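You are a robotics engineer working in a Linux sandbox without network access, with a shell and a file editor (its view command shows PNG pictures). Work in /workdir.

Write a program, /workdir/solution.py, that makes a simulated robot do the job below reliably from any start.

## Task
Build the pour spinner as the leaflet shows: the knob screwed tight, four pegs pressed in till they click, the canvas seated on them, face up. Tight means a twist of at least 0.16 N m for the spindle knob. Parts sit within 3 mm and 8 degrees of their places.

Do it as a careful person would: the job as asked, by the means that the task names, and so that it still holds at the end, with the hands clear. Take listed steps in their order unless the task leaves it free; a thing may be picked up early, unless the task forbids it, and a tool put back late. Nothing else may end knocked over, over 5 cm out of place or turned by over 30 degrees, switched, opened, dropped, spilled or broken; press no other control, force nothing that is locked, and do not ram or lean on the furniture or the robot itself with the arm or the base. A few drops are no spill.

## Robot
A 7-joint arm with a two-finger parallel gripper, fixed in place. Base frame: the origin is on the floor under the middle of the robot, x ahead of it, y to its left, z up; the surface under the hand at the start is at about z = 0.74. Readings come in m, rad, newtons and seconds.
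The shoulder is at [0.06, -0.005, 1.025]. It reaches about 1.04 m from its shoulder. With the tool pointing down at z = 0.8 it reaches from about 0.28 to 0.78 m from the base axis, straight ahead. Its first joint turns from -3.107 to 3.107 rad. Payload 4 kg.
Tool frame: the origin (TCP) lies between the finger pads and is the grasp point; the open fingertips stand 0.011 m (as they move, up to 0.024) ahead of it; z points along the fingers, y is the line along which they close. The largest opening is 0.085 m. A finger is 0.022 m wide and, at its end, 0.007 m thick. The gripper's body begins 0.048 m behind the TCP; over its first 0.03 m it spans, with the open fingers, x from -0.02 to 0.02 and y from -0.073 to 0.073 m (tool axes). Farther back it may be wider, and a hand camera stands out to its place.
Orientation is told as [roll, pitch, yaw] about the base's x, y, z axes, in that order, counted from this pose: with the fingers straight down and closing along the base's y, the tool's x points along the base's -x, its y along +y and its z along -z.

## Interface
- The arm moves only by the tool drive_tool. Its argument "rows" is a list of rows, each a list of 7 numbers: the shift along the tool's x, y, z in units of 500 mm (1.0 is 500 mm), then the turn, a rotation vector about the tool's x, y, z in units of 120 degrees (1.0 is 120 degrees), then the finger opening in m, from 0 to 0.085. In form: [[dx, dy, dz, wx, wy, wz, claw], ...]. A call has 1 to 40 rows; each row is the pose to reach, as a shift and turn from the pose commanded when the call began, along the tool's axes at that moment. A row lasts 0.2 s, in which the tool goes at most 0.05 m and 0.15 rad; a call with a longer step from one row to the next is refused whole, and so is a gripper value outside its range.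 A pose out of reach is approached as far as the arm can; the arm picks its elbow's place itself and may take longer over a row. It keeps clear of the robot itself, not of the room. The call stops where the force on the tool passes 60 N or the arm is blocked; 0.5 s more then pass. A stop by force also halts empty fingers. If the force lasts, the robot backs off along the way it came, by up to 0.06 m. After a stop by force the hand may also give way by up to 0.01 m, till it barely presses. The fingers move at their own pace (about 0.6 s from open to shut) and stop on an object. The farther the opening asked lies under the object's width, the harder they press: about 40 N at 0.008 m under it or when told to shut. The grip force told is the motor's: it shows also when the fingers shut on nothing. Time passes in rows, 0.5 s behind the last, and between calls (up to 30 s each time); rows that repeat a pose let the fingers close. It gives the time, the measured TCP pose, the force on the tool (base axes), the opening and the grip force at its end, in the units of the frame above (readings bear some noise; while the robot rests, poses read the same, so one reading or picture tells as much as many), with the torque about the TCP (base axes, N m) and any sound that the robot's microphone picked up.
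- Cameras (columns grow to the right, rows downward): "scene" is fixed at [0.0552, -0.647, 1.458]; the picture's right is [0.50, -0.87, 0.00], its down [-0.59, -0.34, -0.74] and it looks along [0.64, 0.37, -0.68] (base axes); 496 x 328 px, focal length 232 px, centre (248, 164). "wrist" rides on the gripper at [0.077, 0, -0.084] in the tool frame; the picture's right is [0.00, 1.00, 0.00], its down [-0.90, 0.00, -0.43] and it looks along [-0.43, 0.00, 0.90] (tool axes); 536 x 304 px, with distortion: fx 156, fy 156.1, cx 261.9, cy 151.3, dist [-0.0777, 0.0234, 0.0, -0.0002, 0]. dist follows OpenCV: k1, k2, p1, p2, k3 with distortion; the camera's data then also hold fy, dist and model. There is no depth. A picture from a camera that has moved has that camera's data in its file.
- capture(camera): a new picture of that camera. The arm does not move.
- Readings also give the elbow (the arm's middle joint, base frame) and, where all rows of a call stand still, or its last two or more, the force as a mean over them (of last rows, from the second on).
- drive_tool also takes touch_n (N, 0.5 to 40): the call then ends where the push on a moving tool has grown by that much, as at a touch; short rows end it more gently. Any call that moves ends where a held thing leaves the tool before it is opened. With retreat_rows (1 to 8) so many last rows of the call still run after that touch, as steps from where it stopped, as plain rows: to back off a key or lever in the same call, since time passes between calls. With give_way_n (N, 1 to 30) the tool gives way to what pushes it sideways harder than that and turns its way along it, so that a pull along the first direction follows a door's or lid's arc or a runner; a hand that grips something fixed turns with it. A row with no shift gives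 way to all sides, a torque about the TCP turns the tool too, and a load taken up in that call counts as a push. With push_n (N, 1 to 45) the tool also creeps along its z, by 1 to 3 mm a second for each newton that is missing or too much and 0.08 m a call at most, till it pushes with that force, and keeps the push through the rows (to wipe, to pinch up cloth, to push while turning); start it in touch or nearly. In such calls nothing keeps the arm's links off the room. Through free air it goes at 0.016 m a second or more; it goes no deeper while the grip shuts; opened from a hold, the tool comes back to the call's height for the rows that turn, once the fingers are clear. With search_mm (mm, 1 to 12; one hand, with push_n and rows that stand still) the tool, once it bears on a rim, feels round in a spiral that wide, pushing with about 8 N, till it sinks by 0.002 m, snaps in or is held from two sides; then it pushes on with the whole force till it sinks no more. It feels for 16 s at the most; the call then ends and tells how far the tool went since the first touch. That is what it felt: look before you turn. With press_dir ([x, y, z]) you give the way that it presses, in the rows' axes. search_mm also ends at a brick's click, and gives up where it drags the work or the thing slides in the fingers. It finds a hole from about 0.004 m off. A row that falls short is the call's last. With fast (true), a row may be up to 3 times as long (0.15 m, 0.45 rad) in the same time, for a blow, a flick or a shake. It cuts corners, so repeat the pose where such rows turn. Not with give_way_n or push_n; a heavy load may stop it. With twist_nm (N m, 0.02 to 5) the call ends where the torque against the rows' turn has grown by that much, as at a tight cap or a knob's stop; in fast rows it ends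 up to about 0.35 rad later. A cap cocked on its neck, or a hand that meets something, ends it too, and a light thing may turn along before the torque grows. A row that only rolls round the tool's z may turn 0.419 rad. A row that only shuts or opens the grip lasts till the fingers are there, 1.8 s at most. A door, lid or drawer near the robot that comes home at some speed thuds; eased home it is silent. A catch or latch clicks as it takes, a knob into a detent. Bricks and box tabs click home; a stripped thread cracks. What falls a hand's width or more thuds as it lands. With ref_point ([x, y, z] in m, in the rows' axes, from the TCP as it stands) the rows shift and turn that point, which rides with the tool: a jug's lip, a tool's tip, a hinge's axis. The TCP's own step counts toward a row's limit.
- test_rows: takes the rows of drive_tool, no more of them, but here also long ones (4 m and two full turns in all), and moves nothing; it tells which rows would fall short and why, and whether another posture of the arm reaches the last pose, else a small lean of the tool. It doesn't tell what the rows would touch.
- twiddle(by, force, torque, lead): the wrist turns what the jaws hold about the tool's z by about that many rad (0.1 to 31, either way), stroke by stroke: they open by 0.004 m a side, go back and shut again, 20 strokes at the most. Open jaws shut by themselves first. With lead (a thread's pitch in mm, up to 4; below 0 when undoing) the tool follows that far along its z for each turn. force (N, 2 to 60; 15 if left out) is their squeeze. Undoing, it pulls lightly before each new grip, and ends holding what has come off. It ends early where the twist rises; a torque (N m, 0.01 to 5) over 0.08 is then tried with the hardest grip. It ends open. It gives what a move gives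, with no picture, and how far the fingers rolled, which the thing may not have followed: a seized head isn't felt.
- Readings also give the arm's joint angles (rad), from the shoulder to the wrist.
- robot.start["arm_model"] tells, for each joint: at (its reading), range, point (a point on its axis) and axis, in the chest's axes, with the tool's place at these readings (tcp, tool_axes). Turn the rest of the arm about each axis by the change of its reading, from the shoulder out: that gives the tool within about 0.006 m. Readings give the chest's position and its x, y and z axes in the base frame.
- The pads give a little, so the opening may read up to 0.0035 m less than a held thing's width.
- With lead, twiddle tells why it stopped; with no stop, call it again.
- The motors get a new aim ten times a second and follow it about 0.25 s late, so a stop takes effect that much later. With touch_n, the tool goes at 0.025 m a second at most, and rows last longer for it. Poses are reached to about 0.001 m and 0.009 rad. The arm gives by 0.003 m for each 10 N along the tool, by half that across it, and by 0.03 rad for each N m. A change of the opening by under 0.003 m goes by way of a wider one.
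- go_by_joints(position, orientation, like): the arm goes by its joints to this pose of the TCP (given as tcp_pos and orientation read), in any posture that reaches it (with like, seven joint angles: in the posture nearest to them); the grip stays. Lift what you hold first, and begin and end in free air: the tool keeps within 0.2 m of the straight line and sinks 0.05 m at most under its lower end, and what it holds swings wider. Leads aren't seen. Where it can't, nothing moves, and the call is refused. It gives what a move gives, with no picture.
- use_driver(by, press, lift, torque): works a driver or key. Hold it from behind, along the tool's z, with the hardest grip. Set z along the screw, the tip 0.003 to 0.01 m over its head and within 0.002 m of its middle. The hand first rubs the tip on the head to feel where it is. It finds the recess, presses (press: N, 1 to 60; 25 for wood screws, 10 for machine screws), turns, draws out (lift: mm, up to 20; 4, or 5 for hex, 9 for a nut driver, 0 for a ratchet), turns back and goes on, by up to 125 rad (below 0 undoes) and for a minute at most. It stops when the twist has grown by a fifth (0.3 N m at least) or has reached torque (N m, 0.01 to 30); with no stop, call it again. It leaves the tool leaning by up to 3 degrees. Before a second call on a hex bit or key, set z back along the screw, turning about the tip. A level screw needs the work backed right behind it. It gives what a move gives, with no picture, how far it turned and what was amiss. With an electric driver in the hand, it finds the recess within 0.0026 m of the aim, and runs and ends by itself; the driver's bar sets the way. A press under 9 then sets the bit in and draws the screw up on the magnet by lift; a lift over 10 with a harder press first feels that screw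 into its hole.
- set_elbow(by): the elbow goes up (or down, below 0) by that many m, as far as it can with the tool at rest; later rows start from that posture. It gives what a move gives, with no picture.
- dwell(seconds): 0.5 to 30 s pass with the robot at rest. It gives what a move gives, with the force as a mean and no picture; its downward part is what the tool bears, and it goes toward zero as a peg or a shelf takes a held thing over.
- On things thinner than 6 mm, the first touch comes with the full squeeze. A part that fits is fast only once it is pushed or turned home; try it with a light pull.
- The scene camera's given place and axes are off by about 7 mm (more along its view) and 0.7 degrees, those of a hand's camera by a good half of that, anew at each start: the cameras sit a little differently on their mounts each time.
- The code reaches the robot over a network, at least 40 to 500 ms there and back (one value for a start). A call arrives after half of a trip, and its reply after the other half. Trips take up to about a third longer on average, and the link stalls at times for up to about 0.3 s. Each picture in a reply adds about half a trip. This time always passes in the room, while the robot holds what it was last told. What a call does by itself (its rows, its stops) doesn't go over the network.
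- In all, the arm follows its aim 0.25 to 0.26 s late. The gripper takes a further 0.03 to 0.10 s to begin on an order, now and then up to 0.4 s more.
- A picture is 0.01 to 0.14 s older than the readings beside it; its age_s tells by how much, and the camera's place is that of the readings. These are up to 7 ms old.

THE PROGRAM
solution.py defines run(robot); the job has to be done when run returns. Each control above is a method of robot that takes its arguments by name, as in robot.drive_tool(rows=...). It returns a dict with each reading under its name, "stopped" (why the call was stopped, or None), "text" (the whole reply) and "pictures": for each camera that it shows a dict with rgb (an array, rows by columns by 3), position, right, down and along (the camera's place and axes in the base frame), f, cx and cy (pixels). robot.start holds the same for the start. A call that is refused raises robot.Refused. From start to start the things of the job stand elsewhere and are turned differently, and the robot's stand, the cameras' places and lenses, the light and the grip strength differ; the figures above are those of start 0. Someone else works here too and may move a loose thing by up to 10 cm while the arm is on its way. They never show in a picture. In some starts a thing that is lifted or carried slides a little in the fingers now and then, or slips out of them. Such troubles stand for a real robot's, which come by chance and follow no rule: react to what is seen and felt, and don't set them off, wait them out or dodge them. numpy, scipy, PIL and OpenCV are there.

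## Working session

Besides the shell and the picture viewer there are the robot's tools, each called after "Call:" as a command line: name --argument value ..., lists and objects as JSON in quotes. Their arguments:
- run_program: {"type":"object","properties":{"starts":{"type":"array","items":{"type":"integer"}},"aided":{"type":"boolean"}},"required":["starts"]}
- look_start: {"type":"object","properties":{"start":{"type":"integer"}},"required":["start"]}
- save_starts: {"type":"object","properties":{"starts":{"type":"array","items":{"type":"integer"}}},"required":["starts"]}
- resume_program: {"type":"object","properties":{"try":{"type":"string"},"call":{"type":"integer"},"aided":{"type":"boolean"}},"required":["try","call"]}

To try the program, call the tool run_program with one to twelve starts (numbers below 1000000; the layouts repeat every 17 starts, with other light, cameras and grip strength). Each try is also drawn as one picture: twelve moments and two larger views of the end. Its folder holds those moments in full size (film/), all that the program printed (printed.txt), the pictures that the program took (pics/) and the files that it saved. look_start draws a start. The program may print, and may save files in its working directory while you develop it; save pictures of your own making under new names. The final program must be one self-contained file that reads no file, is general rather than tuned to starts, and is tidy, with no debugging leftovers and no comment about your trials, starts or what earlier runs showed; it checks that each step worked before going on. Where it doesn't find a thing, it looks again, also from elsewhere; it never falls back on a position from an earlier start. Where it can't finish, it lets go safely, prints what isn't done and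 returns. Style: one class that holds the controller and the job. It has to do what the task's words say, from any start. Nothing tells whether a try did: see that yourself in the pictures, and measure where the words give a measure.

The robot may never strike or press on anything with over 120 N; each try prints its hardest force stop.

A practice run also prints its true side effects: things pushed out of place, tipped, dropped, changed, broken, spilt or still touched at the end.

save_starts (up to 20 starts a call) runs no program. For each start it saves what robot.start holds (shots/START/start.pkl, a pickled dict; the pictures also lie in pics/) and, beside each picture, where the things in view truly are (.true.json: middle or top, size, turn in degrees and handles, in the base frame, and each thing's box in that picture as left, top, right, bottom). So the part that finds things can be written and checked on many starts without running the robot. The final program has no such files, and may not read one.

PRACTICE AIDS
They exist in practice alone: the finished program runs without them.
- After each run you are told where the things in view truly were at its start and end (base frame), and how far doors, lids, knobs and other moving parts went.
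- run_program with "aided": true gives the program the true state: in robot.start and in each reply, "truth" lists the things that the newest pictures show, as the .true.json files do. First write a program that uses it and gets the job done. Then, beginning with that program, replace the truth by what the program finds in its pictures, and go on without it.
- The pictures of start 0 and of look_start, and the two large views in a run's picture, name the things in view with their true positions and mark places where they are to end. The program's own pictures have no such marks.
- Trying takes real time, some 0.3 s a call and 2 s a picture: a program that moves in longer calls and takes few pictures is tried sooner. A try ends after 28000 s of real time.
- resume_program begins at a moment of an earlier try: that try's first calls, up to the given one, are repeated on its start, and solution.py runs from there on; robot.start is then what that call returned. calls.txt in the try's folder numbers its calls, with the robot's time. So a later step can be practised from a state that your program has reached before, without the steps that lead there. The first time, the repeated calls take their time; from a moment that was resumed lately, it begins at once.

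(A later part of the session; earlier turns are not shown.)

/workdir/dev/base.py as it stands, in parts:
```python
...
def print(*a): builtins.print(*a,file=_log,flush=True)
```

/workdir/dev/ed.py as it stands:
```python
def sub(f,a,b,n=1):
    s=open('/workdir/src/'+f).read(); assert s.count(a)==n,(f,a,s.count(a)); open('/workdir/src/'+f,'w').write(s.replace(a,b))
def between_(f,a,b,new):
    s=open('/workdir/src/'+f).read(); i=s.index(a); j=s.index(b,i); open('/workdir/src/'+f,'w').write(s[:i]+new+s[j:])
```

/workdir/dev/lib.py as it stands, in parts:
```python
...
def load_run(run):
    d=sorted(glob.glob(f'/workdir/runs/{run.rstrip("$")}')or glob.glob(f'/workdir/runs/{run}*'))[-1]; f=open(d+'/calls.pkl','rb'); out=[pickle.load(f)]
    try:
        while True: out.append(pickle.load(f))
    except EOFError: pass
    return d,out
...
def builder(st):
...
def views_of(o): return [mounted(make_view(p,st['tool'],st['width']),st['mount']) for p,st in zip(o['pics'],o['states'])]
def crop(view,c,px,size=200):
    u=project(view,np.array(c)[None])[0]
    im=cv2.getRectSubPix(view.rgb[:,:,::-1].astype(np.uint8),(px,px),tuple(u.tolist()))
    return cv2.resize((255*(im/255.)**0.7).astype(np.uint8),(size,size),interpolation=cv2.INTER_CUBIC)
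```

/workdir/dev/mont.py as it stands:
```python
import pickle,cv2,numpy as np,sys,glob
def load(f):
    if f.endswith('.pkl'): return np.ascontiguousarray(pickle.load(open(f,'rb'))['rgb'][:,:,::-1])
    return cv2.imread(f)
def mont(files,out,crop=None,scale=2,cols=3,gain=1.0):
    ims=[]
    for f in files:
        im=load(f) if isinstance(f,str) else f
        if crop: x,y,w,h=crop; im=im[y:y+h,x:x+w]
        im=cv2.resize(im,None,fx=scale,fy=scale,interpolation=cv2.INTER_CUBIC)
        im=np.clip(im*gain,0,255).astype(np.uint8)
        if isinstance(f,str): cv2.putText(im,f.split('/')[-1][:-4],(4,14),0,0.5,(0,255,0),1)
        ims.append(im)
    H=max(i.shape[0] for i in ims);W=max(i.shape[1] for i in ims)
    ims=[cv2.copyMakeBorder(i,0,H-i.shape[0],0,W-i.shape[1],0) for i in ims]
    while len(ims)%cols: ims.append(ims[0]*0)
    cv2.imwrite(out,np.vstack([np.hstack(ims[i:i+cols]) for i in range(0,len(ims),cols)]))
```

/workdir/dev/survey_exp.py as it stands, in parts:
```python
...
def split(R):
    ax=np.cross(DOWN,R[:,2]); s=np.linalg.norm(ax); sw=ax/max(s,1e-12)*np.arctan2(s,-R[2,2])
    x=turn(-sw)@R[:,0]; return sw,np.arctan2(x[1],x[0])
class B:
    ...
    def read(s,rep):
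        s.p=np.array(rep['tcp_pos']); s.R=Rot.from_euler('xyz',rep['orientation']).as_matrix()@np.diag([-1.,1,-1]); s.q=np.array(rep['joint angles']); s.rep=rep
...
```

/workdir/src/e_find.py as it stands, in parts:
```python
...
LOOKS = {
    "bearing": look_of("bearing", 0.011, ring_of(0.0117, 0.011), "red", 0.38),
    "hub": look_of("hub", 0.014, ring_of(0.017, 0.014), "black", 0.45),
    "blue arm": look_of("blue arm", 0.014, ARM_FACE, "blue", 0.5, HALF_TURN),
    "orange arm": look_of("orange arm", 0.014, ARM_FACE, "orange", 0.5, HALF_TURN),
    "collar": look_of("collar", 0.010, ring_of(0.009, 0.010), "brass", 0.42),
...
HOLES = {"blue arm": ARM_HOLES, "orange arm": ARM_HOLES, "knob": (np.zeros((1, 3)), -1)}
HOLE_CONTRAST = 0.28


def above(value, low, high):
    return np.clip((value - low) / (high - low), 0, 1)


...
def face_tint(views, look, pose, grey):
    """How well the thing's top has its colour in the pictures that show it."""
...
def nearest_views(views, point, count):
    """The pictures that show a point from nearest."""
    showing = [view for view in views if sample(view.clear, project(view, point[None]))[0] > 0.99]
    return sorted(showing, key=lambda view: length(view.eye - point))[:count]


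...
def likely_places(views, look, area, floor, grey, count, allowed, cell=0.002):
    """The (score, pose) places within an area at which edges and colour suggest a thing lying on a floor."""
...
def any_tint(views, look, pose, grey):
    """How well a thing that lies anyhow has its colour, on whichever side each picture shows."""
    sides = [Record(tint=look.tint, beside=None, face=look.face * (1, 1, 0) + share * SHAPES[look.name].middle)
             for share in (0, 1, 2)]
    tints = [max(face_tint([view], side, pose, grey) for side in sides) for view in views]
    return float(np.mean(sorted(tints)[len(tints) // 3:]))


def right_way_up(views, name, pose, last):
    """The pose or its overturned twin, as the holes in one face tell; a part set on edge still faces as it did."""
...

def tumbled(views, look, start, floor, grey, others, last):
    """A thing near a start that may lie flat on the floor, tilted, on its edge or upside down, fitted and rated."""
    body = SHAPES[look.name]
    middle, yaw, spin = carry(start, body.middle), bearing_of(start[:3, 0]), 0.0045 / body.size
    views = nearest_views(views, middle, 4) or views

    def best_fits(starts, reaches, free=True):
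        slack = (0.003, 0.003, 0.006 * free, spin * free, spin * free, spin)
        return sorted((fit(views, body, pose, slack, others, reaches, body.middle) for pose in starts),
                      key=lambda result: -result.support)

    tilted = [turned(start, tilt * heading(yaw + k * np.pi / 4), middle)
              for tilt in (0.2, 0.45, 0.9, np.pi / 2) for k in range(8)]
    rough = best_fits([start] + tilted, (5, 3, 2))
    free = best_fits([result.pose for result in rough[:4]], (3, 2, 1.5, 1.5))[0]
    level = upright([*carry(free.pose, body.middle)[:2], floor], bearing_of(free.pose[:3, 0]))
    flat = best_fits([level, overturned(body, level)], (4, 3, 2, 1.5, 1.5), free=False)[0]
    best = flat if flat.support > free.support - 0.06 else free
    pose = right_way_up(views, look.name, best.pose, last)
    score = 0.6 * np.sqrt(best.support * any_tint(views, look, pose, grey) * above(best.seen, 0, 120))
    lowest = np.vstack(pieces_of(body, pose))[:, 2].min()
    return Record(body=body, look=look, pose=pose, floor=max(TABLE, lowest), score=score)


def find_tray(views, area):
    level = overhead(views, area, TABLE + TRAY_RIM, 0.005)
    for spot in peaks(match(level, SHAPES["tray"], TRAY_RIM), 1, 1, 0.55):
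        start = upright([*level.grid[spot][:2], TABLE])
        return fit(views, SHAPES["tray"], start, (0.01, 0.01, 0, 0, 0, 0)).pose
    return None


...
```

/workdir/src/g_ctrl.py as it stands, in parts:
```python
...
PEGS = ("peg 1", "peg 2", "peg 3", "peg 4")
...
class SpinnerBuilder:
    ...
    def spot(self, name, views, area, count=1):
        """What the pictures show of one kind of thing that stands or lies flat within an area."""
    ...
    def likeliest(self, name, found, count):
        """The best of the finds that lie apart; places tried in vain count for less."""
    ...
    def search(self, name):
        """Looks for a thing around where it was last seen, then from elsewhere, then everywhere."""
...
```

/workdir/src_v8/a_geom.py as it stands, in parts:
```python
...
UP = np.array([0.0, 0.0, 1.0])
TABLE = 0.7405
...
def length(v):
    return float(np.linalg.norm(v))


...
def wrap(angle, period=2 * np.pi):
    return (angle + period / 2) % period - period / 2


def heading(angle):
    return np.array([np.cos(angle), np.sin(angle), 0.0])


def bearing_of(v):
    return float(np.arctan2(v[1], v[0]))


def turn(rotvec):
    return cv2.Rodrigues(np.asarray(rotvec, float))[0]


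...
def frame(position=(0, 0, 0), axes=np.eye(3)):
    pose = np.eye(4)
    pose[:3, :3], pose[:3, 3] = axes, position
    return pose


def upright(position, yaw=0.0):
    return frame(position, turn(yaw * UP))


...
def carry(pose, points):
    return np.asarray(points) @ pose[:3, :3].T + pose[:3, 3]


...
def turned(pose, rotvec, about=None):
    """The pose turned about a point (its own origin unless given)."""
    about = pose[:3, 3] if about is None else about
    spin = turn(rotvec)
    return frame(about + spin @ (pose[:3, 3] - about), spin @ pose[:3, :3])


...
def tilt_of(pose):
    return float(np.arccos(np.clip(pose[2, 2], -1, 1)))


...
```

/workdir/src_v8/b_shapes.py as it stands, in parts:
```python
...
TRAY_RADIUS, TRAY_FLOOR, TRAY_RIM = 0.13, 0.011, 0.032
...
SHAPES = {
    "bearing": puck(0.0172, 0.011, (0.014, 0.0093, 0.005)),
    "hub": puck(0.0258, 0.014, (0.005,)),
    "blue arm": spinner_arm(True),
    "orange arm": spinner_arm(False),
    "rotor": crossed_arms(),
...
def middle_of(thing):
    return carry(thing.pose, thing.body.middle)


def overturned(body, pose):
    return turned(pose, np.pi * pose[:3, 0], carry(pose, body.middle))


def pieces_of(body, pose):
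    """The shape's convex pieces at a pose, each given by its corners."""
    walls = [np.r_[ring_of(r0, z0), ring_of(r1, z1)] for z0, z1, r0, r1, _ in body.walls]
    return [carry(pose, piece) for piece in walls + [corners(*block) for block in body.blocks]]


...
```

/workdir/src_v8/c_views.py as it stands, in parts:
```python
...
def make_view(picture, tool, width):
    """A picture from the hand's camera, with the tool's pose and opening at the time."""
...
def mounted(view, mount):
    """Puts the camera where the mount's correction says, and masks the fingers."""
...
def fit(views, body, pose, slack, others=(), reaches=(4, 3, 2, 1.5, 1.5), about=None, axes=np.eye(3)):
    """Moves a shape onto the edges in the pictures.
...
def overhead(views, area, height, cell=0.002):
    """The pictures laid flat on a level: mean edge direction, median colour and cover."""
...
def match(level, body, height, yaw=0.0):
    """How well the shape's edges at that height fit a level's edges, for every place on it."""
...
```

```bash
cd /workdir; grep -v "^    #" runs/036_start5/log.txt | grep -v "look v\|spindle\|prior" | cut -c1-170 | sed -n 29,130p
```

```text
  rest [ 0.744 -0.433  0.74 ] 0.00 [17s]
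  grip peg 1 direct True cost 0.42 lean 16 open 0.025 posture [0.66 0.9  0.1 ] 
  confirm True sup 0.55/122 peg 1 true [0.761, -0.242, 0.767] err [-0.4 -1.1  0.5] tilt 0.0/0 
  touch False 
  grasp True w 0.0097 
DROP peg 1 [-0.0565 -0.0838  0.0572] v 13
== by_joints  #37
LANDED peg 1 [([0.649, -0.251, 0.75], 151.0, 83), ([0.55, -0.372, 0.767], -34.0, 0), ([0.58, -0.176, 0.771], -178.0, 47), ([0.425, -0.102, 0.767], -39.0, 0)]
  grip peg 2 direct True cost 0.00 lean 0 open 0.025 posture [0.39 0.55 0.01] 
  confirm True sup 0.43/135 peg 2 true [0.425, -0.102, 0.767] err [-0.6 -0.3  0.5] tilt 0.0/0 
  touch False 
  grasp True w 0.0099 
DROP peg 2 [-0.1304  0.0269  0.0436] v 17
== by_joints  #59
LANDED peg 2 [([0.649, -0.251, 0.75], 151.0, 83), ([0.55, -0.372, 0.767], -34.0, 0), ([0.58, -0.176, 0.771], -178.0, 47), ([0.535, -0.048, 0.76], -72.0, 83)]
  grip peg 3 direct True cost 0.00 lean 0 open 0.025 posture [0.62 1.07 0.13] 
  confirm True sup 0.65/134 peg 3 true [0.55, -0.372, 0.767] err [-0.8 -0.2  0.5] tilt 0.0/0 
  touch False 
  grasp True w 0.0102 
DROP peg 3 [-0.0041 -0.107   0.0445] v 21
LANDED peg 3 [([0.649, -0.251, 0.75], 151.0, 83), ([0.624, -0.183, 0.771], -84.0, 46), ([0.58, -0.176, 0.771], -178.0, 47), ([0.535, -0.048, 0.76], -72.0, 83)]
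  grip peg 4 direct True cost 0.99 lean 40 open 0.026 posture [ 0.69  1.45 -2.14] [4s]
  confirm True sup 0.60/175 peg 4 true [0.649, -0.251, 0.75] err [-0.5  0.5  0. ] tilt 83.7/83 
  touch True 
  grasp False w 0.0263 
  grip peg 4 direct True cost 0.63 lean 40 open 0.032 posture [ 0.68  1.43 -2.14] [4s]
  confirm True sup 0.58/175 peg 4 true [0.649, -0.251, 0.75] err [-0.6  0.7  0. ] tilt 83.7/83 
  touch True 
  grasp False w 0.0323 
  grip peg 4 direct True cost 0.63 lean 40 open 0.032 posture [ 0.68  1.42 -2.14] [4s]
== make_room peg 4 #98
== drag  #98
  touch False 
  touch True 
== search peg 4 #106
  spot peg 4 [(array([ 0.625, -0.271,  0.748]), np.float64(0.6), 1.5)] 
  grip peg 4 direct True cost 0.67 lean 40 open 0.032 posture [ 0.64  1.22 -2.16] [6s]
  confirm True sup 0.56/174 peg 4 true [0.634, -0.245, 0.75] err [-1.1  1.1  0. ] tilt 83.7/83 
  touch True 
  grasp False w 0.0326 
  grip peg 4 direct True cost 0.68 lean 40 open 0.032 posture [ 0.64  1.23 -2.17] [6s]
  confirm True sup 0.58/175 peg 4 true [0.634, -0.245, 0.75] err [-0.3  0.9  0. ] tilt 83.7/83 
  touch True 
  grasp False w 0.0326 
  grip peg 4 direct True cost 0.67 lean 40 open 0.032 posture [ 0.63  1.2  -2.16] [6s]
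== make_room peg 4 #125
== drag  #125
  touch False 
  touch True 
== search peg 4 #134
  spot peg 4 [(array([ 0.623, -0.27 ,  0.748]), np.float64(0.5), 1.5)] 
  spot peg 4 [(array([ 0.623, -0.27 ,  0.748]), np.float64(0.5), 1.5)] 
  grip peg 4 direct True cost 0.68 lean 40 open 0.032 posture [ 0.61  1.09 -2.17] [5s]
  confirm True sup 0.56/175 peg 4 true [0.628, -0.243, 0.75] err [-0.9  0.2  0. ] tilt 83.7/83 
  touch True 
  grasp False w 0.0317 
  grip peg 4 direct True cost 0.69 lean 40 open 0.032 posture [ 0.61  1.1  -2.17] [6s]
  confirm True sup 0.59/175 peg 4 true [0.628, -0.243, 0.75] err [-0.9  0.3  0. ] tilt 83.7/83 
  touch True 
  grasp False w 0.0317 
  grip peg 4 direct True cost 0.68 lean 40 open 0.032 posture [ 0.61  1.09 -2.17] [6s]
== make_room peg 4 #153
== drag  #153
  touch False 
  touch True 
== search peg 4 #163
  spot peg 4 [(array([ 0.612, -0.269,  0.748]), np.float64(0.61), 1.5)] 
  grip peg 4 direct True cost 0.75 lean 40 open 0.032 posture [ 0.56  0.94 -2.2 ] [7s]
  confirm True sup 0.63/175 peg 4 true [0.614, -0.241, 0.75] err [-1.3  0.2  0. ] tilt 83.7/83 
  touch False 
  grasp True w 0.0156 
== put_down  #178
  in hand sup 0.54/96 [ 9.3  0.1 35.5] peg 4 true [0.381, -0.169, 0.791] err [ 0.9 -0.9  0.1] tilt 0.5/0 
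  touch True z 0.0004 
  let go tilt 0 
  grip peg 4 direct True cost 0.00 lean 0 open 0.025 posture [ 0.38  0.53 -0.04] 
  confirm False sup 0.35/135 peg 4 true [0.381, -0.17, 0.767] err [ 0.2 -0.1  0.5] tilt 0.0/0 
== search peg 4 #185
  spot peg 4 [(array([ 0.508, -0.046,  0.759]), np.float64(0.65), 1.5)] 
  grip peg 4 direct True cost 0.16 lean 20 open 0.032 posture [0.58 1.21 0.03] [4s]
  confirm True sup 0.69/188 peg 4 true [0.535, -0.048, 0.76] err [ 0.3 -0.3  1. ] tilt 83.7/83 
  touch False 
  grasp True w 0.0155 
== put_down  #198
  in hand sup 0.74/179 [-9.3  0.7 25.3] peg 4 true [0.563, 0.159, 0.792] err [-1.8 -0.4  2.1] tilt 0.3/1 
  touch True z 0.0019 
  let go tilt 0 
  grip peg 4 direct True cost 0.00 lean 0 open 0.025 posture [ 0.53  0.85 -0.05] 
  confirm True sup 0.43/136 peg 4 true [0.563, 0.161, 0.767] err [ 0.3 -1.3  0.5] tilt 0.0/0 
  touch False 
  grasp True w 0.0099 
DROP peg 4 [-0.1407  0.0223  0.0425] v 45
LANDED peg 4 [([0.381, -0.17, 0.767], 14.0, 0), ([0.619, -0.185, 0.771], -75.0, 46), ([0.58, -0.175, 0.771], -178.0, 47), ([0.548, -0.142, 0.76], 95.0, 83)]
PRINT Not fitted: bearing, hub, blue arm, orange arm, collar, knob, peg 1, peg 2, peg 3, peg 4, canvas
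END [] cpu 91.689046676
```

```bash
cd /workdir; cat runs/0[23]*/log.txt | grep "confirm" | grep " peg " | python -c "
import sys,re,numpy as np
T=[];F=[]
for l in sys.stdin:
    m=re.search(r'sup ([\d.]+)/(\d+).*err \[(.*?)\] tilt ([\d.]+)/(\d+)',l)
    if m:
        e=np.linalg.norm(np.array(m[3].split(),float)); (T if e<5 else F).append(float(m[1]))
print(len(T),np.sort(T)[:25]); print(len(F),np.sort(F)[::-1][:25])"
cat > dev/mkpegs.py <<'EOF'
exec(open('/workdir/dev/lib.py').read())
import re
out=[]
for d in sorted(glob.glob('runs/03[56]*')):
    if not os.path.exists(d+'/calls.pkl'): continue
    log=open(d+'/log.txt').read(); _,calls=load_run(d[5:]); old=[]
    for name,at,v in re.findall(r'DROP (.*?) \[(.*?)\] v (\d+)',log):
        S=[pickle.load(open(f'{d}/v{int(v)+k:03d}.pkl','rb')) for k in range(3)]
        known=[carry(p,0.0275*UP) for k,p in S[0]['things'].items() if k in PEGS]
        T=[]
        for t in [t for st in S[::-1] for t in st['truth'] if t['name']=='canvas peg']:
            if all(length(np.array(t['centre'])-k)>0.01 for k in known+[u['centre'] for u in T]): T.append(t)
        pics=[dict(calls[st['call']][2]['pictures']['wrist']) for st in S]
        if T: out.append(dict(run=d,name=name,at=np.array(at.split(),float)+S[0]['things']['tray'][:3,3],pics=pics,states=S,true=T))
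for i in range(0,len(out),20): pickle.dump(out[i:i+20],open(f'dev/pegs{i//20}.pkl','wb'))
print(len(out))
for i,o in enumerate(out):
    if any(t['tilt'] not in (0,83) for t in o['true']): print(i,o['run'],[(t['centre'],t['tilt']) for t in o['true']])
EOF
python dev/mkpegs.py; ls -la dev/pegs*
```

```text
572 [0.23 0.28 0.29 0.3  0.31 0.35 0.35 0.35 0.37 0.38 0.38 0.38 0.38 0.39
 0.39 0.4  0.4  0.4  0.4  0.4  0.4  0.41 0.41 0.41 0.41]
131 [0.47 0.44 0.44 0.4  0.33 0.32 0.32 0.32 0.31 0.3  0.3  0.3  0.3  0.3
 0.29 0.29 0.29 0.29 0.29 0.28 0.28 0.28 0.28 0.27 0.27]
63
39 runs/036_start2 [([0.642, -0.21, 0.771], 46)]
40 runs/036_start2 [([0.407, -0.37, 0.75], 83), ([0.642, -0.21, 0.771], 46)]
44 runs/036_start5 [([0.58, -0.176, 0.771], 47)]
45 runs/036_start5 [([0.58, -0.176, 0.771], 47), ([0.535, -0.048, 0.76], 83)]
46 runs/036_start5 [([0.624, -0.183, 0.771], 46), ([0.58, -0.176, 0.771], 47), ([0.535, -0.048, 0.76], 83)]
47 runs/036_start5 [([0.381, -0.17, 0.767], 0), ([0.619, -0.185, 0.771], 46), ([0.58, -0.175, 0.771], 47), ([0.548, -0.142, 0.76], 83)]
50 runs/036_start6 [([0.672, -0.408, 0.76], 83), ([0.403, -0.371, 0.75], 83), ([0.468, -0.508, 0.767], 0), ([0.581, -0.388, 0.771], 47)]
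54 runs/036_start7 [([0.631, -0.276, 0.768], 113), ([0.609, -0.027, 0.75], 83), ([0.486, -0.22, 0.75], 83), ([0.444, -0.23, 0.75], 83)]
-rw-r--r-- 1 agent agent 29697372 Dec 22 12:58 dev/pegs0.pkl
-rw-r--r-- 1 agent agent 29697109 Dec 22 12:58 dev/pegs1.pkl
-rw-r--r-- 1 agent agent 29696338 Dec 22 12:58 dev/pegs2.pkl
-rw-r--r-- 1 agent agent  4454342 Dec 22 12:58 dev/pegs3.pkl
```

```bash
cd /workdir; cat >> dev/lib.py <<'EOF'
@lru_cache(maxsize=2)
def _pegfile(k): return pickle.load(open(f'/workdir/dev/pegs{k}.pkl','rb'))
def pegcase(i): return _pegfile(i//20)[i%20]
EOF
cat > /tmp/t3.py <<'EOF'
exec(open('/workdir/dev/lib.py').read())
ims=[]
for i in (39,44,46,50,54):
    o=pegcase(i); t=[t for t in o['true'] if t['tilt'] not in (0,83)][0]; c=np.array(t['centre']); vs=views_of(o)
    ims.append(np.vstack([crop(v,c,50,220) for v in vs]))
    b=builder(o['states'][-1]); x,y=o['at'][:2]; area=(x-.22,x+.22,y-.22,y+.22)
    for lk,levels in (('lying peg',(0.02,0.03,0.04)),('peg',(0.026,0.035,0.044))):
        for lv in levels:
            look=LOOKS[lk]; P=likely_places(vs,look,area,TABLE+lv-look.level,b.grey,12,lambda g:1)
            near=[(k,round(s,2),round(1e3*length((carry(p,0.0275*UP)-c)[:2]))) for k,(s,p) in enumerate(P) if length((carry(p,0.0275*UP)-c)[:2])<0.02]
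            print(i,lk,lv,near,'top',round(P[0][0],2))
cv2.imwrite('v/a.png',np.hstack(ims))
EOF
python /tmp/t3.py | sed 's/np.float64//g'
```

```text
39 lying peg 0.02 [] top 0.46
39 lying peg 0.03 [] top 0.51
39 lying peg 0.04 [] top 0.48
39 peg 0.026 [(3, (0.23), 19)] top 0.47
39 peg 0.035 [(3, (0.26), 15)] top 0.48
39 peg 0.044 [(4, (0.27), 15)] top 0.41
44 lying peg 0.02 [] top 0.54
44 lying peg 0.03 [] top 0.44
44 lying peg 0.04 [] top 0.43
44 peg 0.026 [(4, (0.32), 17), (6, (0.27), 14)] top 0.58
44 peg 0.035 [(4, (0.38), 17), (6, (0.25), 14)] top 0.61
44 peg 0.044 [(4, (0.36), 17), (9, (0.22), 12)] top 0.73
46 lying peg 0.02 [] top 0.59
46 lying peg 0.03 [] top 0.55
46 lying peg 0.04 [] top 0.47
46 peg 0.026 [(5, (0.31), 15), (10, (0.25), 19)] top 0.46
46 peg 0.035 [(1, (0.36), 17), (10, (0.25), 18)] top 0.44
46 peg 0.044 [(1, (0.35), 17), (7, (0.23), 17)] top 0.35
50 lying peg 0.02 [(5, (0.37), 4)] top 0.53
50 lying peg 0.03 [(5, (0.39), 2)] top 0.53
50 lying peg 0.04 [(7, (0.38), 2)] top 0.49
50 peg 0.026 [(6, (0.22), 16)] top 0.54
50 peg 0.035 [(6, (0.23), 19)] top 0.63
50 peg 0.044 [(3, (0.3), 18)] top 0.64
54 lying peg 0.02 [(11, (0.38), 4)] top 0.45
54 lying peg 0.03 [(1, (0.44), 5)] top 0.44
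54 lying peg 0.04 [(0, (0.46), 4)] top 0.46
54 peg 0.026 [(5, (0.31), 17)] top 0.45
54 peg 0.035 [(6, (0.26), 13)] top 0.4
54 peg 0.044 [] top 0.36
```

View /workdir/v/a.png

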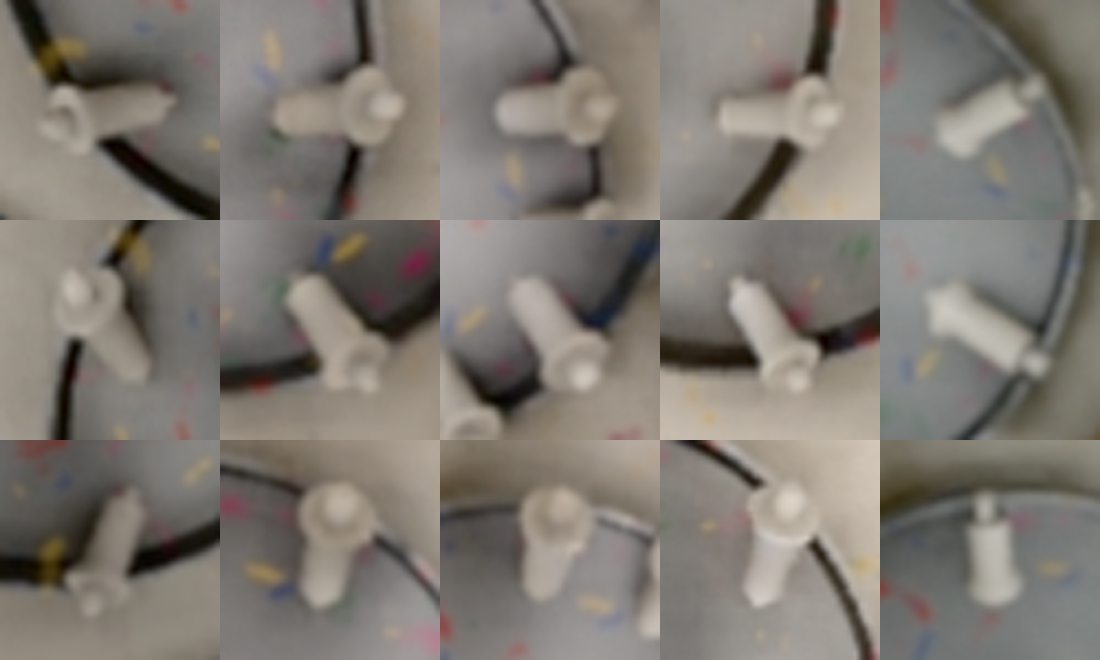

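```bash
cd /workdir; cat runs/0[23]*/log.txt | grep "grip peg\|grasp " | grep -A1 "grip peg.*lean [56][0-9] open 0.0[23][26]" | grep -v "^--" | cut -c1-100 | head -20
python - <<'EOF'
import pickle,glob,numpy as np
for f in sorted(glob.glob('/workdir/runs/033_start151/v*.pkl'))[::-1]:
    st=pickle.load(open(f,'rb')); T=[t for t in st['truth'] if t['name']=='canvas peg' and t['tilt']>100]
    if T: print(T[0]['centre'],T[0]['tilt'],np.linalg.norm((np.array(T[0]['centre'])-st['things']['tray'][:3,3])[:2])); break
EOF
cat > /tmp/e3.py <<'EOF'
exec(open('/workdir/dev/ed.py').read())
between_('e_find.py','def tumbled(','def find_tray','''def best_fits(views, body, starts, others, reaches, flat=False):
    """The fits from several starts, the best first; a flat one keeps its height and stays level."""
    spin = 0.0045 / body.size
    slack = (0.003, 0.003, 0, 0, 0, spin) if flat else (0.003, 0.003, 0.006, spin, spin, spin)
    return sorted((fit(views, body, pose, slack, others, reaches, body.middle) for pose in starts),
                  key=lambda result: -result.support)


def tumbled(views, look, start, floor, grey, others, last):
    """A thing near a start that may lie flat on the floor, tilted, on its edge or upside down, fitted and rated."""
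    body = SHAPES[look.name]
    middle, yaw = carry(start, body.middle), bearing_of(start[:3, 0])
    views = nearest_views(views, middle, 4) or views
    tilted = [turned(start, tilt * heading(yaw + k * np.pi / 4), middle)
              for tilt in (0.2, 0.45, 0.9, np.pi / 2) for k in range(8)]
    rough = best_fits(views, body, [start] + tilted, others, (5, 3, 2))
    free = best_fits(views, body, [result.pose for result in rough[:4]], others, (3, 2, 1.5, 1.5))[0]
    level = upright([*carry(free.pose, body.middle)[:2], floor], bearing_of(free.pose[:3, 0]))
    flat = best_fits(views, body, [level, overturned(body, level)], others, (4, 3, 2, 1.5, 1.5), flat=True)[0]
    best = flat if flat.support > free.support - 0.06 else free
    pose = right_way_up(views, look.name, best.pose, last)
    score = 0.6 * np.sqrt(best.support * any_tint(views, look, pose, grey) * above(best.seen, 0, 120))
    lowest = np.vstack(pieces_of(body, pose))[:, 2].min()
    return Record(body=body, look=look, pose=pose, floor=max(TABLE, lowest), score=score)


def leaning_pegs(views, tray, grey, others):
    """The pegs that may lean on the tray's rim, from inside or outside and with either end, fitted and rated."""
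    body, look, rough, found = SHAPES["peg"], LOOKS["lying peg"], [], []
    for bearing in np.radians(range(0, 360, 3)):
        near = nearest_views(views, tray + TRAY_RADIUS * heading(bearing) + TRAY_RIM * UP, 3)
        starts = [upright(tray, bearing) @ frame((radius, 0, height), turn([0, tilt, 0])) @ frame(-body.middle)
                  for radius, height, tilt in LEANING]
        rough += [(result, near) for result in best_fits(near, body, starts, (), (3, 2)) if result.seen > 100]
    for result, near in sorted(rough, key=lambda entry: -entry[0].support)[:8]:
        result = best_fits(near, body, [result.pose], others, (3, 2, 2, 1.5, 1.5))[0]
        score = result.support * np.sqrt(face_tint(near, look, result.pose, grey))
        found.append(Record(body=body, look=look, pose=result.pose, floor=TABLE + TRAY_FLOOR, score=score))
    return found


''')
sub('e_find.py','HOLE_CONTRAST = 0.28\n','''HOLE_CONTRAST = 0.28
# How a peg rests on the tray's rim: its middle's radius and height, and its outward tilt.
LEANING = ((0.113, 0.031, 0.8), (0.106, 0.028, -2.0), (0.15, 0.021, 2.25), (0.145, 0.023, -0.7))
''')
EOF
python /tmp/e3.py
cat > dev/t_lean.py <<'EOF'
exec(open('/workdir/dev/lib.py').read())
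for i in map(int,sys.argv[1:]):
    o=pegcase(i); vs=views_of(o); b=builder(o['states'][-1]); b.things.pop('blue arm'); name=o['name']; b.handled={name}; x,y=o['at'][:2]; area=(x-.22,x+.22,y-.22,y+.22)
    def show(t):
        u=min(o['true'],key=lambda u:length(middle_of(t)-u['centre'])); return 'S%.2f e%.0f a%.0f/%d'%(t.score,1e3*length(middle_of(t)-u['centre']),np.degrees(tilt_of(t.pose)),u['tilt'])
    t0=time.time(); F=b.likeliest(name,leaning_pegs(vs,b.things['tray'].pose[:3,3],b.grey,[(SHAPES['tray'],b.things['tray'].pose)]),2); t1=time.time()
    print(i,'lean',[show(t) for t in F],'flat',[show(t) for t in b.spot(name,vs,area,len(o['true'])+1)],'%.0fs'%(t1-t0),flush=True)
EOF
python dev/t_lean.py $(seq 36 2 62) 0 4 8 12 16 > /tmp/o1 & python dev/t_lean.py $(seq 37 2 62) 20 24 28 32 > /tmp/o2; wait; cat /tmp/o1 /tmp/o2 | sort -n | tr -d "'"
```

```text
  grip peg 3 direct False cost 3.47 lean 51 open 0.032 posture [ 0.68  0.34 -0.93] [6s]
  grasp True w 0.0155 
  grip peg 3 direct True cost 0.52 lean 50 open 0.032 posture [ 0.36  0.79 -0.05] [11s]
  grasp False w 0.0324 
  grip peg 3 direct True cost 0.54 lean 50 open 0.032 posture [ 0.36  0.79 -0.04] [8s]
  grasp False w 0.0324 
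  grip peg 3 direct True cost 0.55 lean 50 open 0.032 posture [ 0.36  0.79 -0.04] [8s]
  grip peg 3 direct True cost 1.03 lean 50 open 0.024 posture [ 0.36  0.79 -0.04] [7s]
  grip peg 4 direct True cost 0.90 lean 50 open 0.032 posture [0.48 0.65 2.4 ] [5s]
  grip peg 4 direct True cost 0.26 lean 30 open 0.032 posture [0.67 1.53 0.8 ] [4s]
  grip peg 3 direct False cost 3.45 lean 51 open 0.026 posture [0.72 0.47 0.47] 
  grasp True w 0.0159 
[0.683, -0.177, 0.77] 128 0.112108147385706
0 lean [S0.22 e253 a130/0, S0.00 e245 a131/0] flat [S0.75 e2 a0/0, S0.39 e245 a84/0] 4s
4 lean [S0.25 e8 a45/0, S0.25 e175 a118/0] flat [S0.73 e2 a0/0, S0.34 e128 a84/0] 3s
8 lean [S0.00 e133 a41/0, S0.00 e214 a46/0] flat [S0.69 e1 a0/0, S0.68 e2 a0/0, S0.34 e151 a84/0] 3s
12 lean [S0.31 e160 a47/83, S0.30 e146 a48/83] flat [S0.64 e2 a84/83, S0.61 e2 a84/83, S0.45 e177 a84/83] 3s
16 lean [S0.41 e13 a122/83, S0.36 e156 a42/83] flat [S0.80 e2 a0/0, S0.51 e1 a84/83, S0.39 e5 a84/83, S0.33 e226 a84/0] 4s
20 lean [S0.35 e17 a128/0, S0.11 e57 a125/0] flat [S0.67 e2 a0/0, S0.55 e1 a84/83, S0.53 e1 a84/83, S0.33 e97 a84/0, S0.32 e84 a84/83] 4s
24 lean [S0.20 e201 a44/83, S0.19 e249 a46/0] flat [S0.58 e1 a0/0, S0.42 e1 a84/83, S0.41 e234 a84/0] 3s
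28 lean [S0.21 e45 a132/0, S0.19 e185 a114/0] flat [S0.80 e2 a0/0, S0.69 e2 a0/0, S0.36 e63 a84/0] 4s
32 lean [S0.56 e32 a44/0, S0.19 e46 a128/0] flat [S0.85 e2 a0/0, S0.71 e2 a84/83, S0.41 e55 a84/0] 3s
36 lean [S0.29 e298 a45/83, S0.00 e149 a49/83] flat [S0.54 e1 a84/83, S0.54 e1 a84/83, S0.37 e169 a84/83] 4s
37 lean [S0.27 e18 a45/83, S0.14 e273 a46/83] flat [S0.53 e2 a84/83, S0.51 e2 a84/83, S0.47 e1 a84/83, S0.34 e161 a84/83] 4s
38 lean [S0.32 e15 a129/83] flat [S0.59 e2 a84/83, S0.56 e2 a84/83, S0.41 e3 a84/83, S0.35 e20 a84/83, S0.32 e58 a84/83] 5s
39 lean [S0.27 e240 a46/46, S0.26 e241 a45/46] flat [S0.34 e143 a84/46, S0.30 e200 a84/46] 4s
40 lean [S0.30 e190 a46/46, S0.27 e239 a49/46] flat [S0.55 e1 a84/83, S0.48 e269 a84/46, S0.40 e265 a84/46] 3s
41 lean [S0.31 e343 a45/83, S0.31 e315 a45/83] flat [S0.56 e1 a84/83, S0.31 e350 a84/83] 3s
42 lean [S0.00 e225 a49/83, S0.00 e204 a51/83] flat [S0.53 e2 a84/83, S0.52 e1 a84/83, S0.35 e257 a84/83] 3s
43 lean [S0.10 e227 a128/83, S0.00 e205 a126/83] flat [S0.52 e1 a84/83, S0.45 e1 a84/83, S0.33 e114 a84/83, S0.31 e92 a84/83] 3s
44 lean [S0.60 e2 a43/47, S0.00 e259 a37/47] flat [S0.33 e134 a84/47, S0.33 e223 a84/47] 4s
45 lean [S0.61 e1 a41/47, S0.22 e18 a117/83] flat [S0.61 e2 a84/83, S0.39 e10 a84/47, S0.37 e141 a84/83] 3s
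46 lean [S0.56 e2 a44/46, S0.54 e3 a44/47] flat [S0.53 e3 a84/83, S0.34 e41 a84/83, S0.32 e175 a84/46, S0.30 e170 a84/83] 4s
47 lean [S0.60 e2 a41/47, S0.46 e5 a48/46] flat [S0.71 e1 a0/0, S0.65 e2 a84/83, S0.45 e12 a84/46, S0.39 e10 a84/47, S0.34 e207 a84/83] 3s
48 lean [S0.32 e357 a45/0, S0.21 e369 a46/0] flat [S0.71 e2 a0/0, S0.51 e4 a84/83, S0.38 e333 a84/83] 4s
49 lean [S0.27 e20 a117/83, S0.00 e61 a39/83] flat [S0.69 e3 a0/0, S0.60 e2 a84/83, S0.34 e169 a84/83, S0.34 e170 a84/83] 4s
50 lean [S0.23 e9 a44/47, S0.21 e23 a108/83] flat [S0.67 e2 a0/0, S0.61 e2 a84/83, S0.47 e6 a84/83, S0.36 e197 a84/83, S0.34 e134 a84/47] 4s
51 lean [S0.18 e290 a130/83, S0.00 e19 a45/83] flat [S0.34 e238 a84/83, S0.34 e187 a84/83] 4s
52 lean [S0.19 e18 a36/83, S0.15 e265 a130/83] flat [S0.50 e1 a84/83, S0.40 e1 a84/83, S0.34 e49 a84/83] 3s
53 lean [S0.00 e182 a48/83, S0.00 e199 a49/83] flat [S0.49 e1 a84/83, S0.46 e2 a84/83, S0.36 e52 a84/83, S0.34 e68 a84/83] 3s
54 lean [S0.62 e1 a113/113, S0.39 e10 a133/83] flat [S0.43 e3 a84/83, S0.39 e7 a84/113, S0.36 e190 a84/113, S0.35 e112 a84/83, S0.34 e8 a84/83] 4s
55 lean [S0.25 e174 a125/83, S0.00 e115 a48/83] flat [S0.68 e2 a84/83, S0.32 e112 a84/83] 3s
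56 lean [S0.44 e8 a114/83, S0.00 e104 a48/83] flat [S0.58 e2 a84/83, S0.53 e2 a84/83, S0.38 e85 a84/83] 4s
57 lean [S0.40 e6 a116/83, S0.27 e27 a117/83] flat [S0.60 e3 a84/83, S0.56 e2 a84/83, S0.50 e2 a84/83, S0.36 e87 a84/83] 4s
58 lean [S0.39 e12 a116/83, S0.02 e14 a43/83] flat [S0.59 e2 a84/83, S0.45 e3 a84/83, S0.40 e2 a84/83, S0.36 e37 a84/83, S0.34 e67 a84/83] 4s
59 lean [S0.24 e105 a124/83, S0.16 e47 a120/83] flat [S0.57 e2 a84/83, S0.34 e137 a84/83] 4s
60 lean [S0.26 e202 a128/83, S0.25 e173 a51/83] flat [S0.66 e2 a84/83, S0.50 e1 a84/83, S0.38 e206 a84/83] 3s
61 lean [S0.40 e198 a127/83, S0.00 e211 a124/83] flat [S0.62 e2 a84/83, S0.53 e1 a84/83, S0.51 e1 a84/83, S0.37 e150 a84/83] 4s
62 lean [S0.21 e167 a51/83, S0.00 e38 a132/83] flat [S0.61 e2 a84/83, S0.59 e2 a84/83, S0.48 e1 a84/83, S0.45 e1 a84/83, S0.35 e61 a84/83] 4s
```

```bash
cd /workdir; cat > /tmp/t4.py <<'EOF'
exec(open('/workdir/dev/lib.py').read())
ims=[]
for i in (39,40,44,46,50,54):
    o=pegcase(i); t=[t for t in o['true'] if t['tilt'] not in (0,83)][0]; c=np.array(t['centre'])+0.0005*UP; vs=views_of(o)
    b=builder(o['states'][-1]); tray=b.things['tray'].pose[:3,3]; body=SHAPES['peg']; be=bearing_of(c-tray)
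    tl=np.radians(t['tilt'])*(1 if t['tilt']<90 else -1)
    S=[upright(c,be+d)@frame(axes=turn([0,tl,0]))@frame(-body.middle) for d in (-0.6,-0.3,0,0.3,0.6)]
    r=best_fits(vs,body,S,[(SHAPES['tray'],b.things['tray'].pose)],(3,2,2,1.5,1.5))[0]
    print(i,'r %.3f z %.3f'%(length((c-tray)[:2]),c[2]-TABLE),'sup %.2f seen %d tint %.2f'%(r.support,r.seen,face_tint(vs,LOOKS['lying peg'],r.pose,b.grey)),'skew %.0f'%np.degrees(wrap(bearing_of(r.pose[:3,2])-be,np.pi)),'tilt %.0f'%np.degrees(tilt_of(r.pose)), 'e %.1f'%(1e3*length(carry(r.pose,body.middle)-c)))
EOF
python /tmp/t4.py
```

```text
39 r 0.128 z 0.031 sup 0.64 seen 373 tint 1.00 skew -34 tilt 42 e 1.6
40 r 0.128 z 0.031 sup 0.70 seen 398 tint 1.00 skew -33 tilt 43 e 1.4
44 r 0.113 z 0.031 sup 0.60 seen 396 tint 1.00 skew 15 tilt 43 e 1.1
46 r 0.112 z 0.031 sup 0.58 seen 384 tint 1.00 skew -5 tilt 42 e 1.1
50 r 0.112 z 0.031 sup 0.64 seen 377 tint 1.00 skew 31 tilt 42 e 1.1
54 r 0.107 z 0.028 sup 0.62 seen 299 tint 1.00 skew -1 tilt 113 e 1.0
```

```bash
cd /workdir; python - <<'EOF'
import glob,re,pickle,numpy as np
E=[]
for d in sorted(glob.glob('runs/0[23]*')):
    try: log=open(d+'/log.txt').read()
    except: continue
    m=re.search(r'  tray \[(.*?)\]',log)
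    if not m: continue
    est=np.array(m[1].split(),float)
    for f in sorted(glob.glob(d+'/v0*.pkl'))[:11]:
        T=[t for t in pickle.load(open(f,'rb'))['truth'] or [] if t['name']=='spinner base']
        if T: E.append((round(1e3*np.linalg.norm((est-T[0]['centre'])[:2]),1),d[5:])); break
print(sorted(E)[::-1][:12],len(E))
EOF
grep -A22 SURVEY runs/036_start2/log.txt | cut -c1-100
```

```text
[(np.float64(39.4), '032_start143'), (np.float64(24.2), '031_start10'), (np.float64(22.4), '035_start15'), (np.float64(18.4), '033_start154'), (np.float64(17.8), '031_start13'), (np.float64(17.5), '027_start125'), (np.float64(15.2), '032_start140'), (np.float64(15.0), '036_start2'), (np.float64(13.0), '035_start2'), (np.float64(12.0), '031_start14'), (np.float64(8.9), '027_start133'), (np.float64(8.1), '029_start133')] 74
SURVEY mount [ 5.5 -2.6  4.3]
  tray [ 0.671 -0.335  0.74 ] 0.00
  leaflet [ 1.05  -0.332  0.799] 0.00
  bottle 0 [0.957 0.035 0.74 ] 0.00
  bottle 1 [ 0.967 -0.683  0.74 ] 0.00
  bottle 2 [0.976 0.116 0.74 ] 0.00
  bottle 3 [ 1.022 -0.771  0.74 ] 0.00
  bottle 4 [ 1.023 -0.755  0.74 ] 0.00
  canvas [ 0.596 -0.687  0.781] 0.85
  rack [ 0.656 -0.511  0.74 ] 0.82
  bearing [ 0.65  -0.036  0.74 ] 0.75
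  hub [ 0.49 -0.12  0.74] 0.82
  blue arm [ 0.626 -0.122  0.74 ] 0.83
  orange arm [0.71  0.177 0.74 ] 0.83
  collar [ 0.774 -0.036  0.74 ] 0.83
  knob [ 0.501 -0.032  0.74 ] 0.77
  peg 1 [ 0.431 -0.289  0.74 ] 0.68
  peg 2 [ 0.716 -0.559  0.74 ] 0.66
  peg 3 [ 0.478 -0.554  0.74 ] 0.66
  peg 4 [ 0.437 -0.474  0.74 ] 0.63
  rest [ 0.596 -0.687  0.74 ] 0.00 [17s]
  grip peg 1 direct True cost 0.00 lean 0 open 0.025 posture [ 0.48  0.73 -0.12] 
    #23 drive 11  [0.43, -0.2871, 0.8711] F [0.4, -0.2, 0.5]  w 0.0254 t 47.4  
```

```bash
cd /workdir; cat > /tmp/t5.py <<'EOF'
exec(open('/workdir/dev/lib.py').read())
runs=sorted(os.path.dirname(f)[5:] for f in glob.glob('runs/0[23]*/calls.pkl'))
for run in runs[int(sys.argv[1])::2]:
    d,calls=load_run(run)
    if not os.path.exists(f'{d}/v012.pkl'): continue
    S=[pickle.load(open(f'{d}/v{k:03d}.pkl','rb')) for k in range(1,14)]
    idx=[k for k in range(13) if 'tray' in S[k]['things'] and len(S[k]['things'])==1]
    if not idx: continue
    M=S[-1]['mount']; caps=[c for c in calls[1:] if c[0]=='capture']
    vs=[mounted(make_view(caps[k][2]['pictures']['wrist'],S[k]['tool'],S[k]['width']),M) for k in idx]
    true=np.array([t for s in S for t in s['truth'] if t['name']=='spinner base'][0]['centre'])
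    first=S[idx[0]]['things']['tray'][:3,3]; x,y=first[:2]; near=nearest_views(vs,first,7)
    p=find_tray(near,(x-.28,x+.28,y-.28,y+.28))
    e=lambda q: round(1e3*length((q-true)[:2]),1)
    print(run,'first',e(first),'old',e(S[-1]['things']['tray'][:3,3]),'new',p is not None and e(p[:3,3]),'peak %.2f'%match(overhead(near,(x-.28,x+.28,y-.28,y+.28),TABLE+TRAY_RIM,0.005),SHAPES['tray'],TRAY_RIM).max(),flush=True)
EOF
python /tmp/t5.py 0 > /tmp/o1 & python /tmp/t5.py 1 > /tmp/o2; wait; cat /tmp/o1 /tmp/o2 | sort -k5 -n -r | head -14; echo; cat /tmp/o1 /tmp/o2 | sort -k7 -n -r | head -4;  cat /tmp/o1 /tmp/o2 | sort -k9 -n | head -4; cat /tmp/o1 /tmp/o2 | wc -l
```

```text
0Traceback (most recent call last):
  File "/tmp/t5.py", line 6, in <module>
    S=[pickle.load(open(f'{d}/v{k:03d}.pkl','rb')) for k in range(1,14)]
                   ~~~~^^^^^^^^^^^^^^^^^^^^^^^^^^
FileNotFoundError: [Errno 2] No such file or directory: '/workdir/runs/023_start128/v013.pkl'
Traceback (most recent call last):
  File "/tmp/t5.py", line 6, in <module>
    S=[pickle.load(open(f'{d}/v{k:03d}.pkl','rb')) for k in range(1,14)]
                   ~~~~^^^^^^^^^^^^^^^^^^^^^^^^^^
FileNotFoundError: [Errno 2] No such file or directory: '/workdir/runs/024_start128/v002.pkl'
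```

```bash
cd /workdir; sed -i "s/if not os.path.exists(f'{d}\/v012.pkl'): continue/if not all(os.path.exists(f'{d}\/v{k:03d}.pkl') for k in range(1,14)): continue/" /tmp/t5.py; python /tmp/t5.py 0 > /tmp/o1 & python /tmp/t5.py 1 > /tmp/o2; wait; cat /tmp/o1 /tmp/o2 | sort -k5 -n -r | head -14; echo; cat /tmp/o1 /tmp/o2 | sort -k7 -n -r | head -4;  cat /tmp/o1 /tmp/o2 | sort -k9 -n | head -4; cat /tmp/o1 /tmp/o2 | wc -l
```

```text
032_start143 first 46.8 old 39.3 new 0.8 peak 0.89
031_start10 first 31.8 old 24.1 new 1.4 peak 0.88
035_start15 first 30.9 old 22.2 new 0.8 peak 0.87
031_start13 first 26.9 old 17.5 new 0.5 peak 0.86
027_start125 first 21.4 old 17.0 new 1.0 peak 0.87
032_start140 first 22.8 old 15.3 new 0.7 peak 0.86
036_start2 first 21.2 old 14.8 new 0.8 peak 0.88
035_start2 first 21.2 old 13.0 new 0.9 peak 0.89
031_start14 first 22.4 old 11.8 new 0.6 peak 0.87
027_start133 first 20.1 old 8.5 new 0.5 peak 0.82
031_start1 first 17.7 old 3.5 new 0.7 peak 0.86
036_start6 first 5.6 old 1.3 new 1.2 peak 0.87
029_start125 first 1.3 old 1.3 new 1.2 peak 0.87
027_start119 first 9.9 old 1.3 new 1.3 peak 0.87

031_start10 first 31.8 old 24.1 new 1.4 peak 0.88
027_start119 first 9.9 old 1.3 new 1.3 peak 0.87
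036_start6 first 5.6 old 1.3 new 1.2 peak 0.87
035_start3 first 9.2 old 1.1 new 1.2 peak 0.86
027_start133 first 20.1 old 8.5 new 0.5 peak 0.82
027_start130 first 13.8 old 0.4 new 0.4 peak 0.84
027_start127 first 9.2 old 0.5 new 0.6 peak 0.85
027_start129 first 4.9 old 0.6 new 0.6 peak 0.85
52
```

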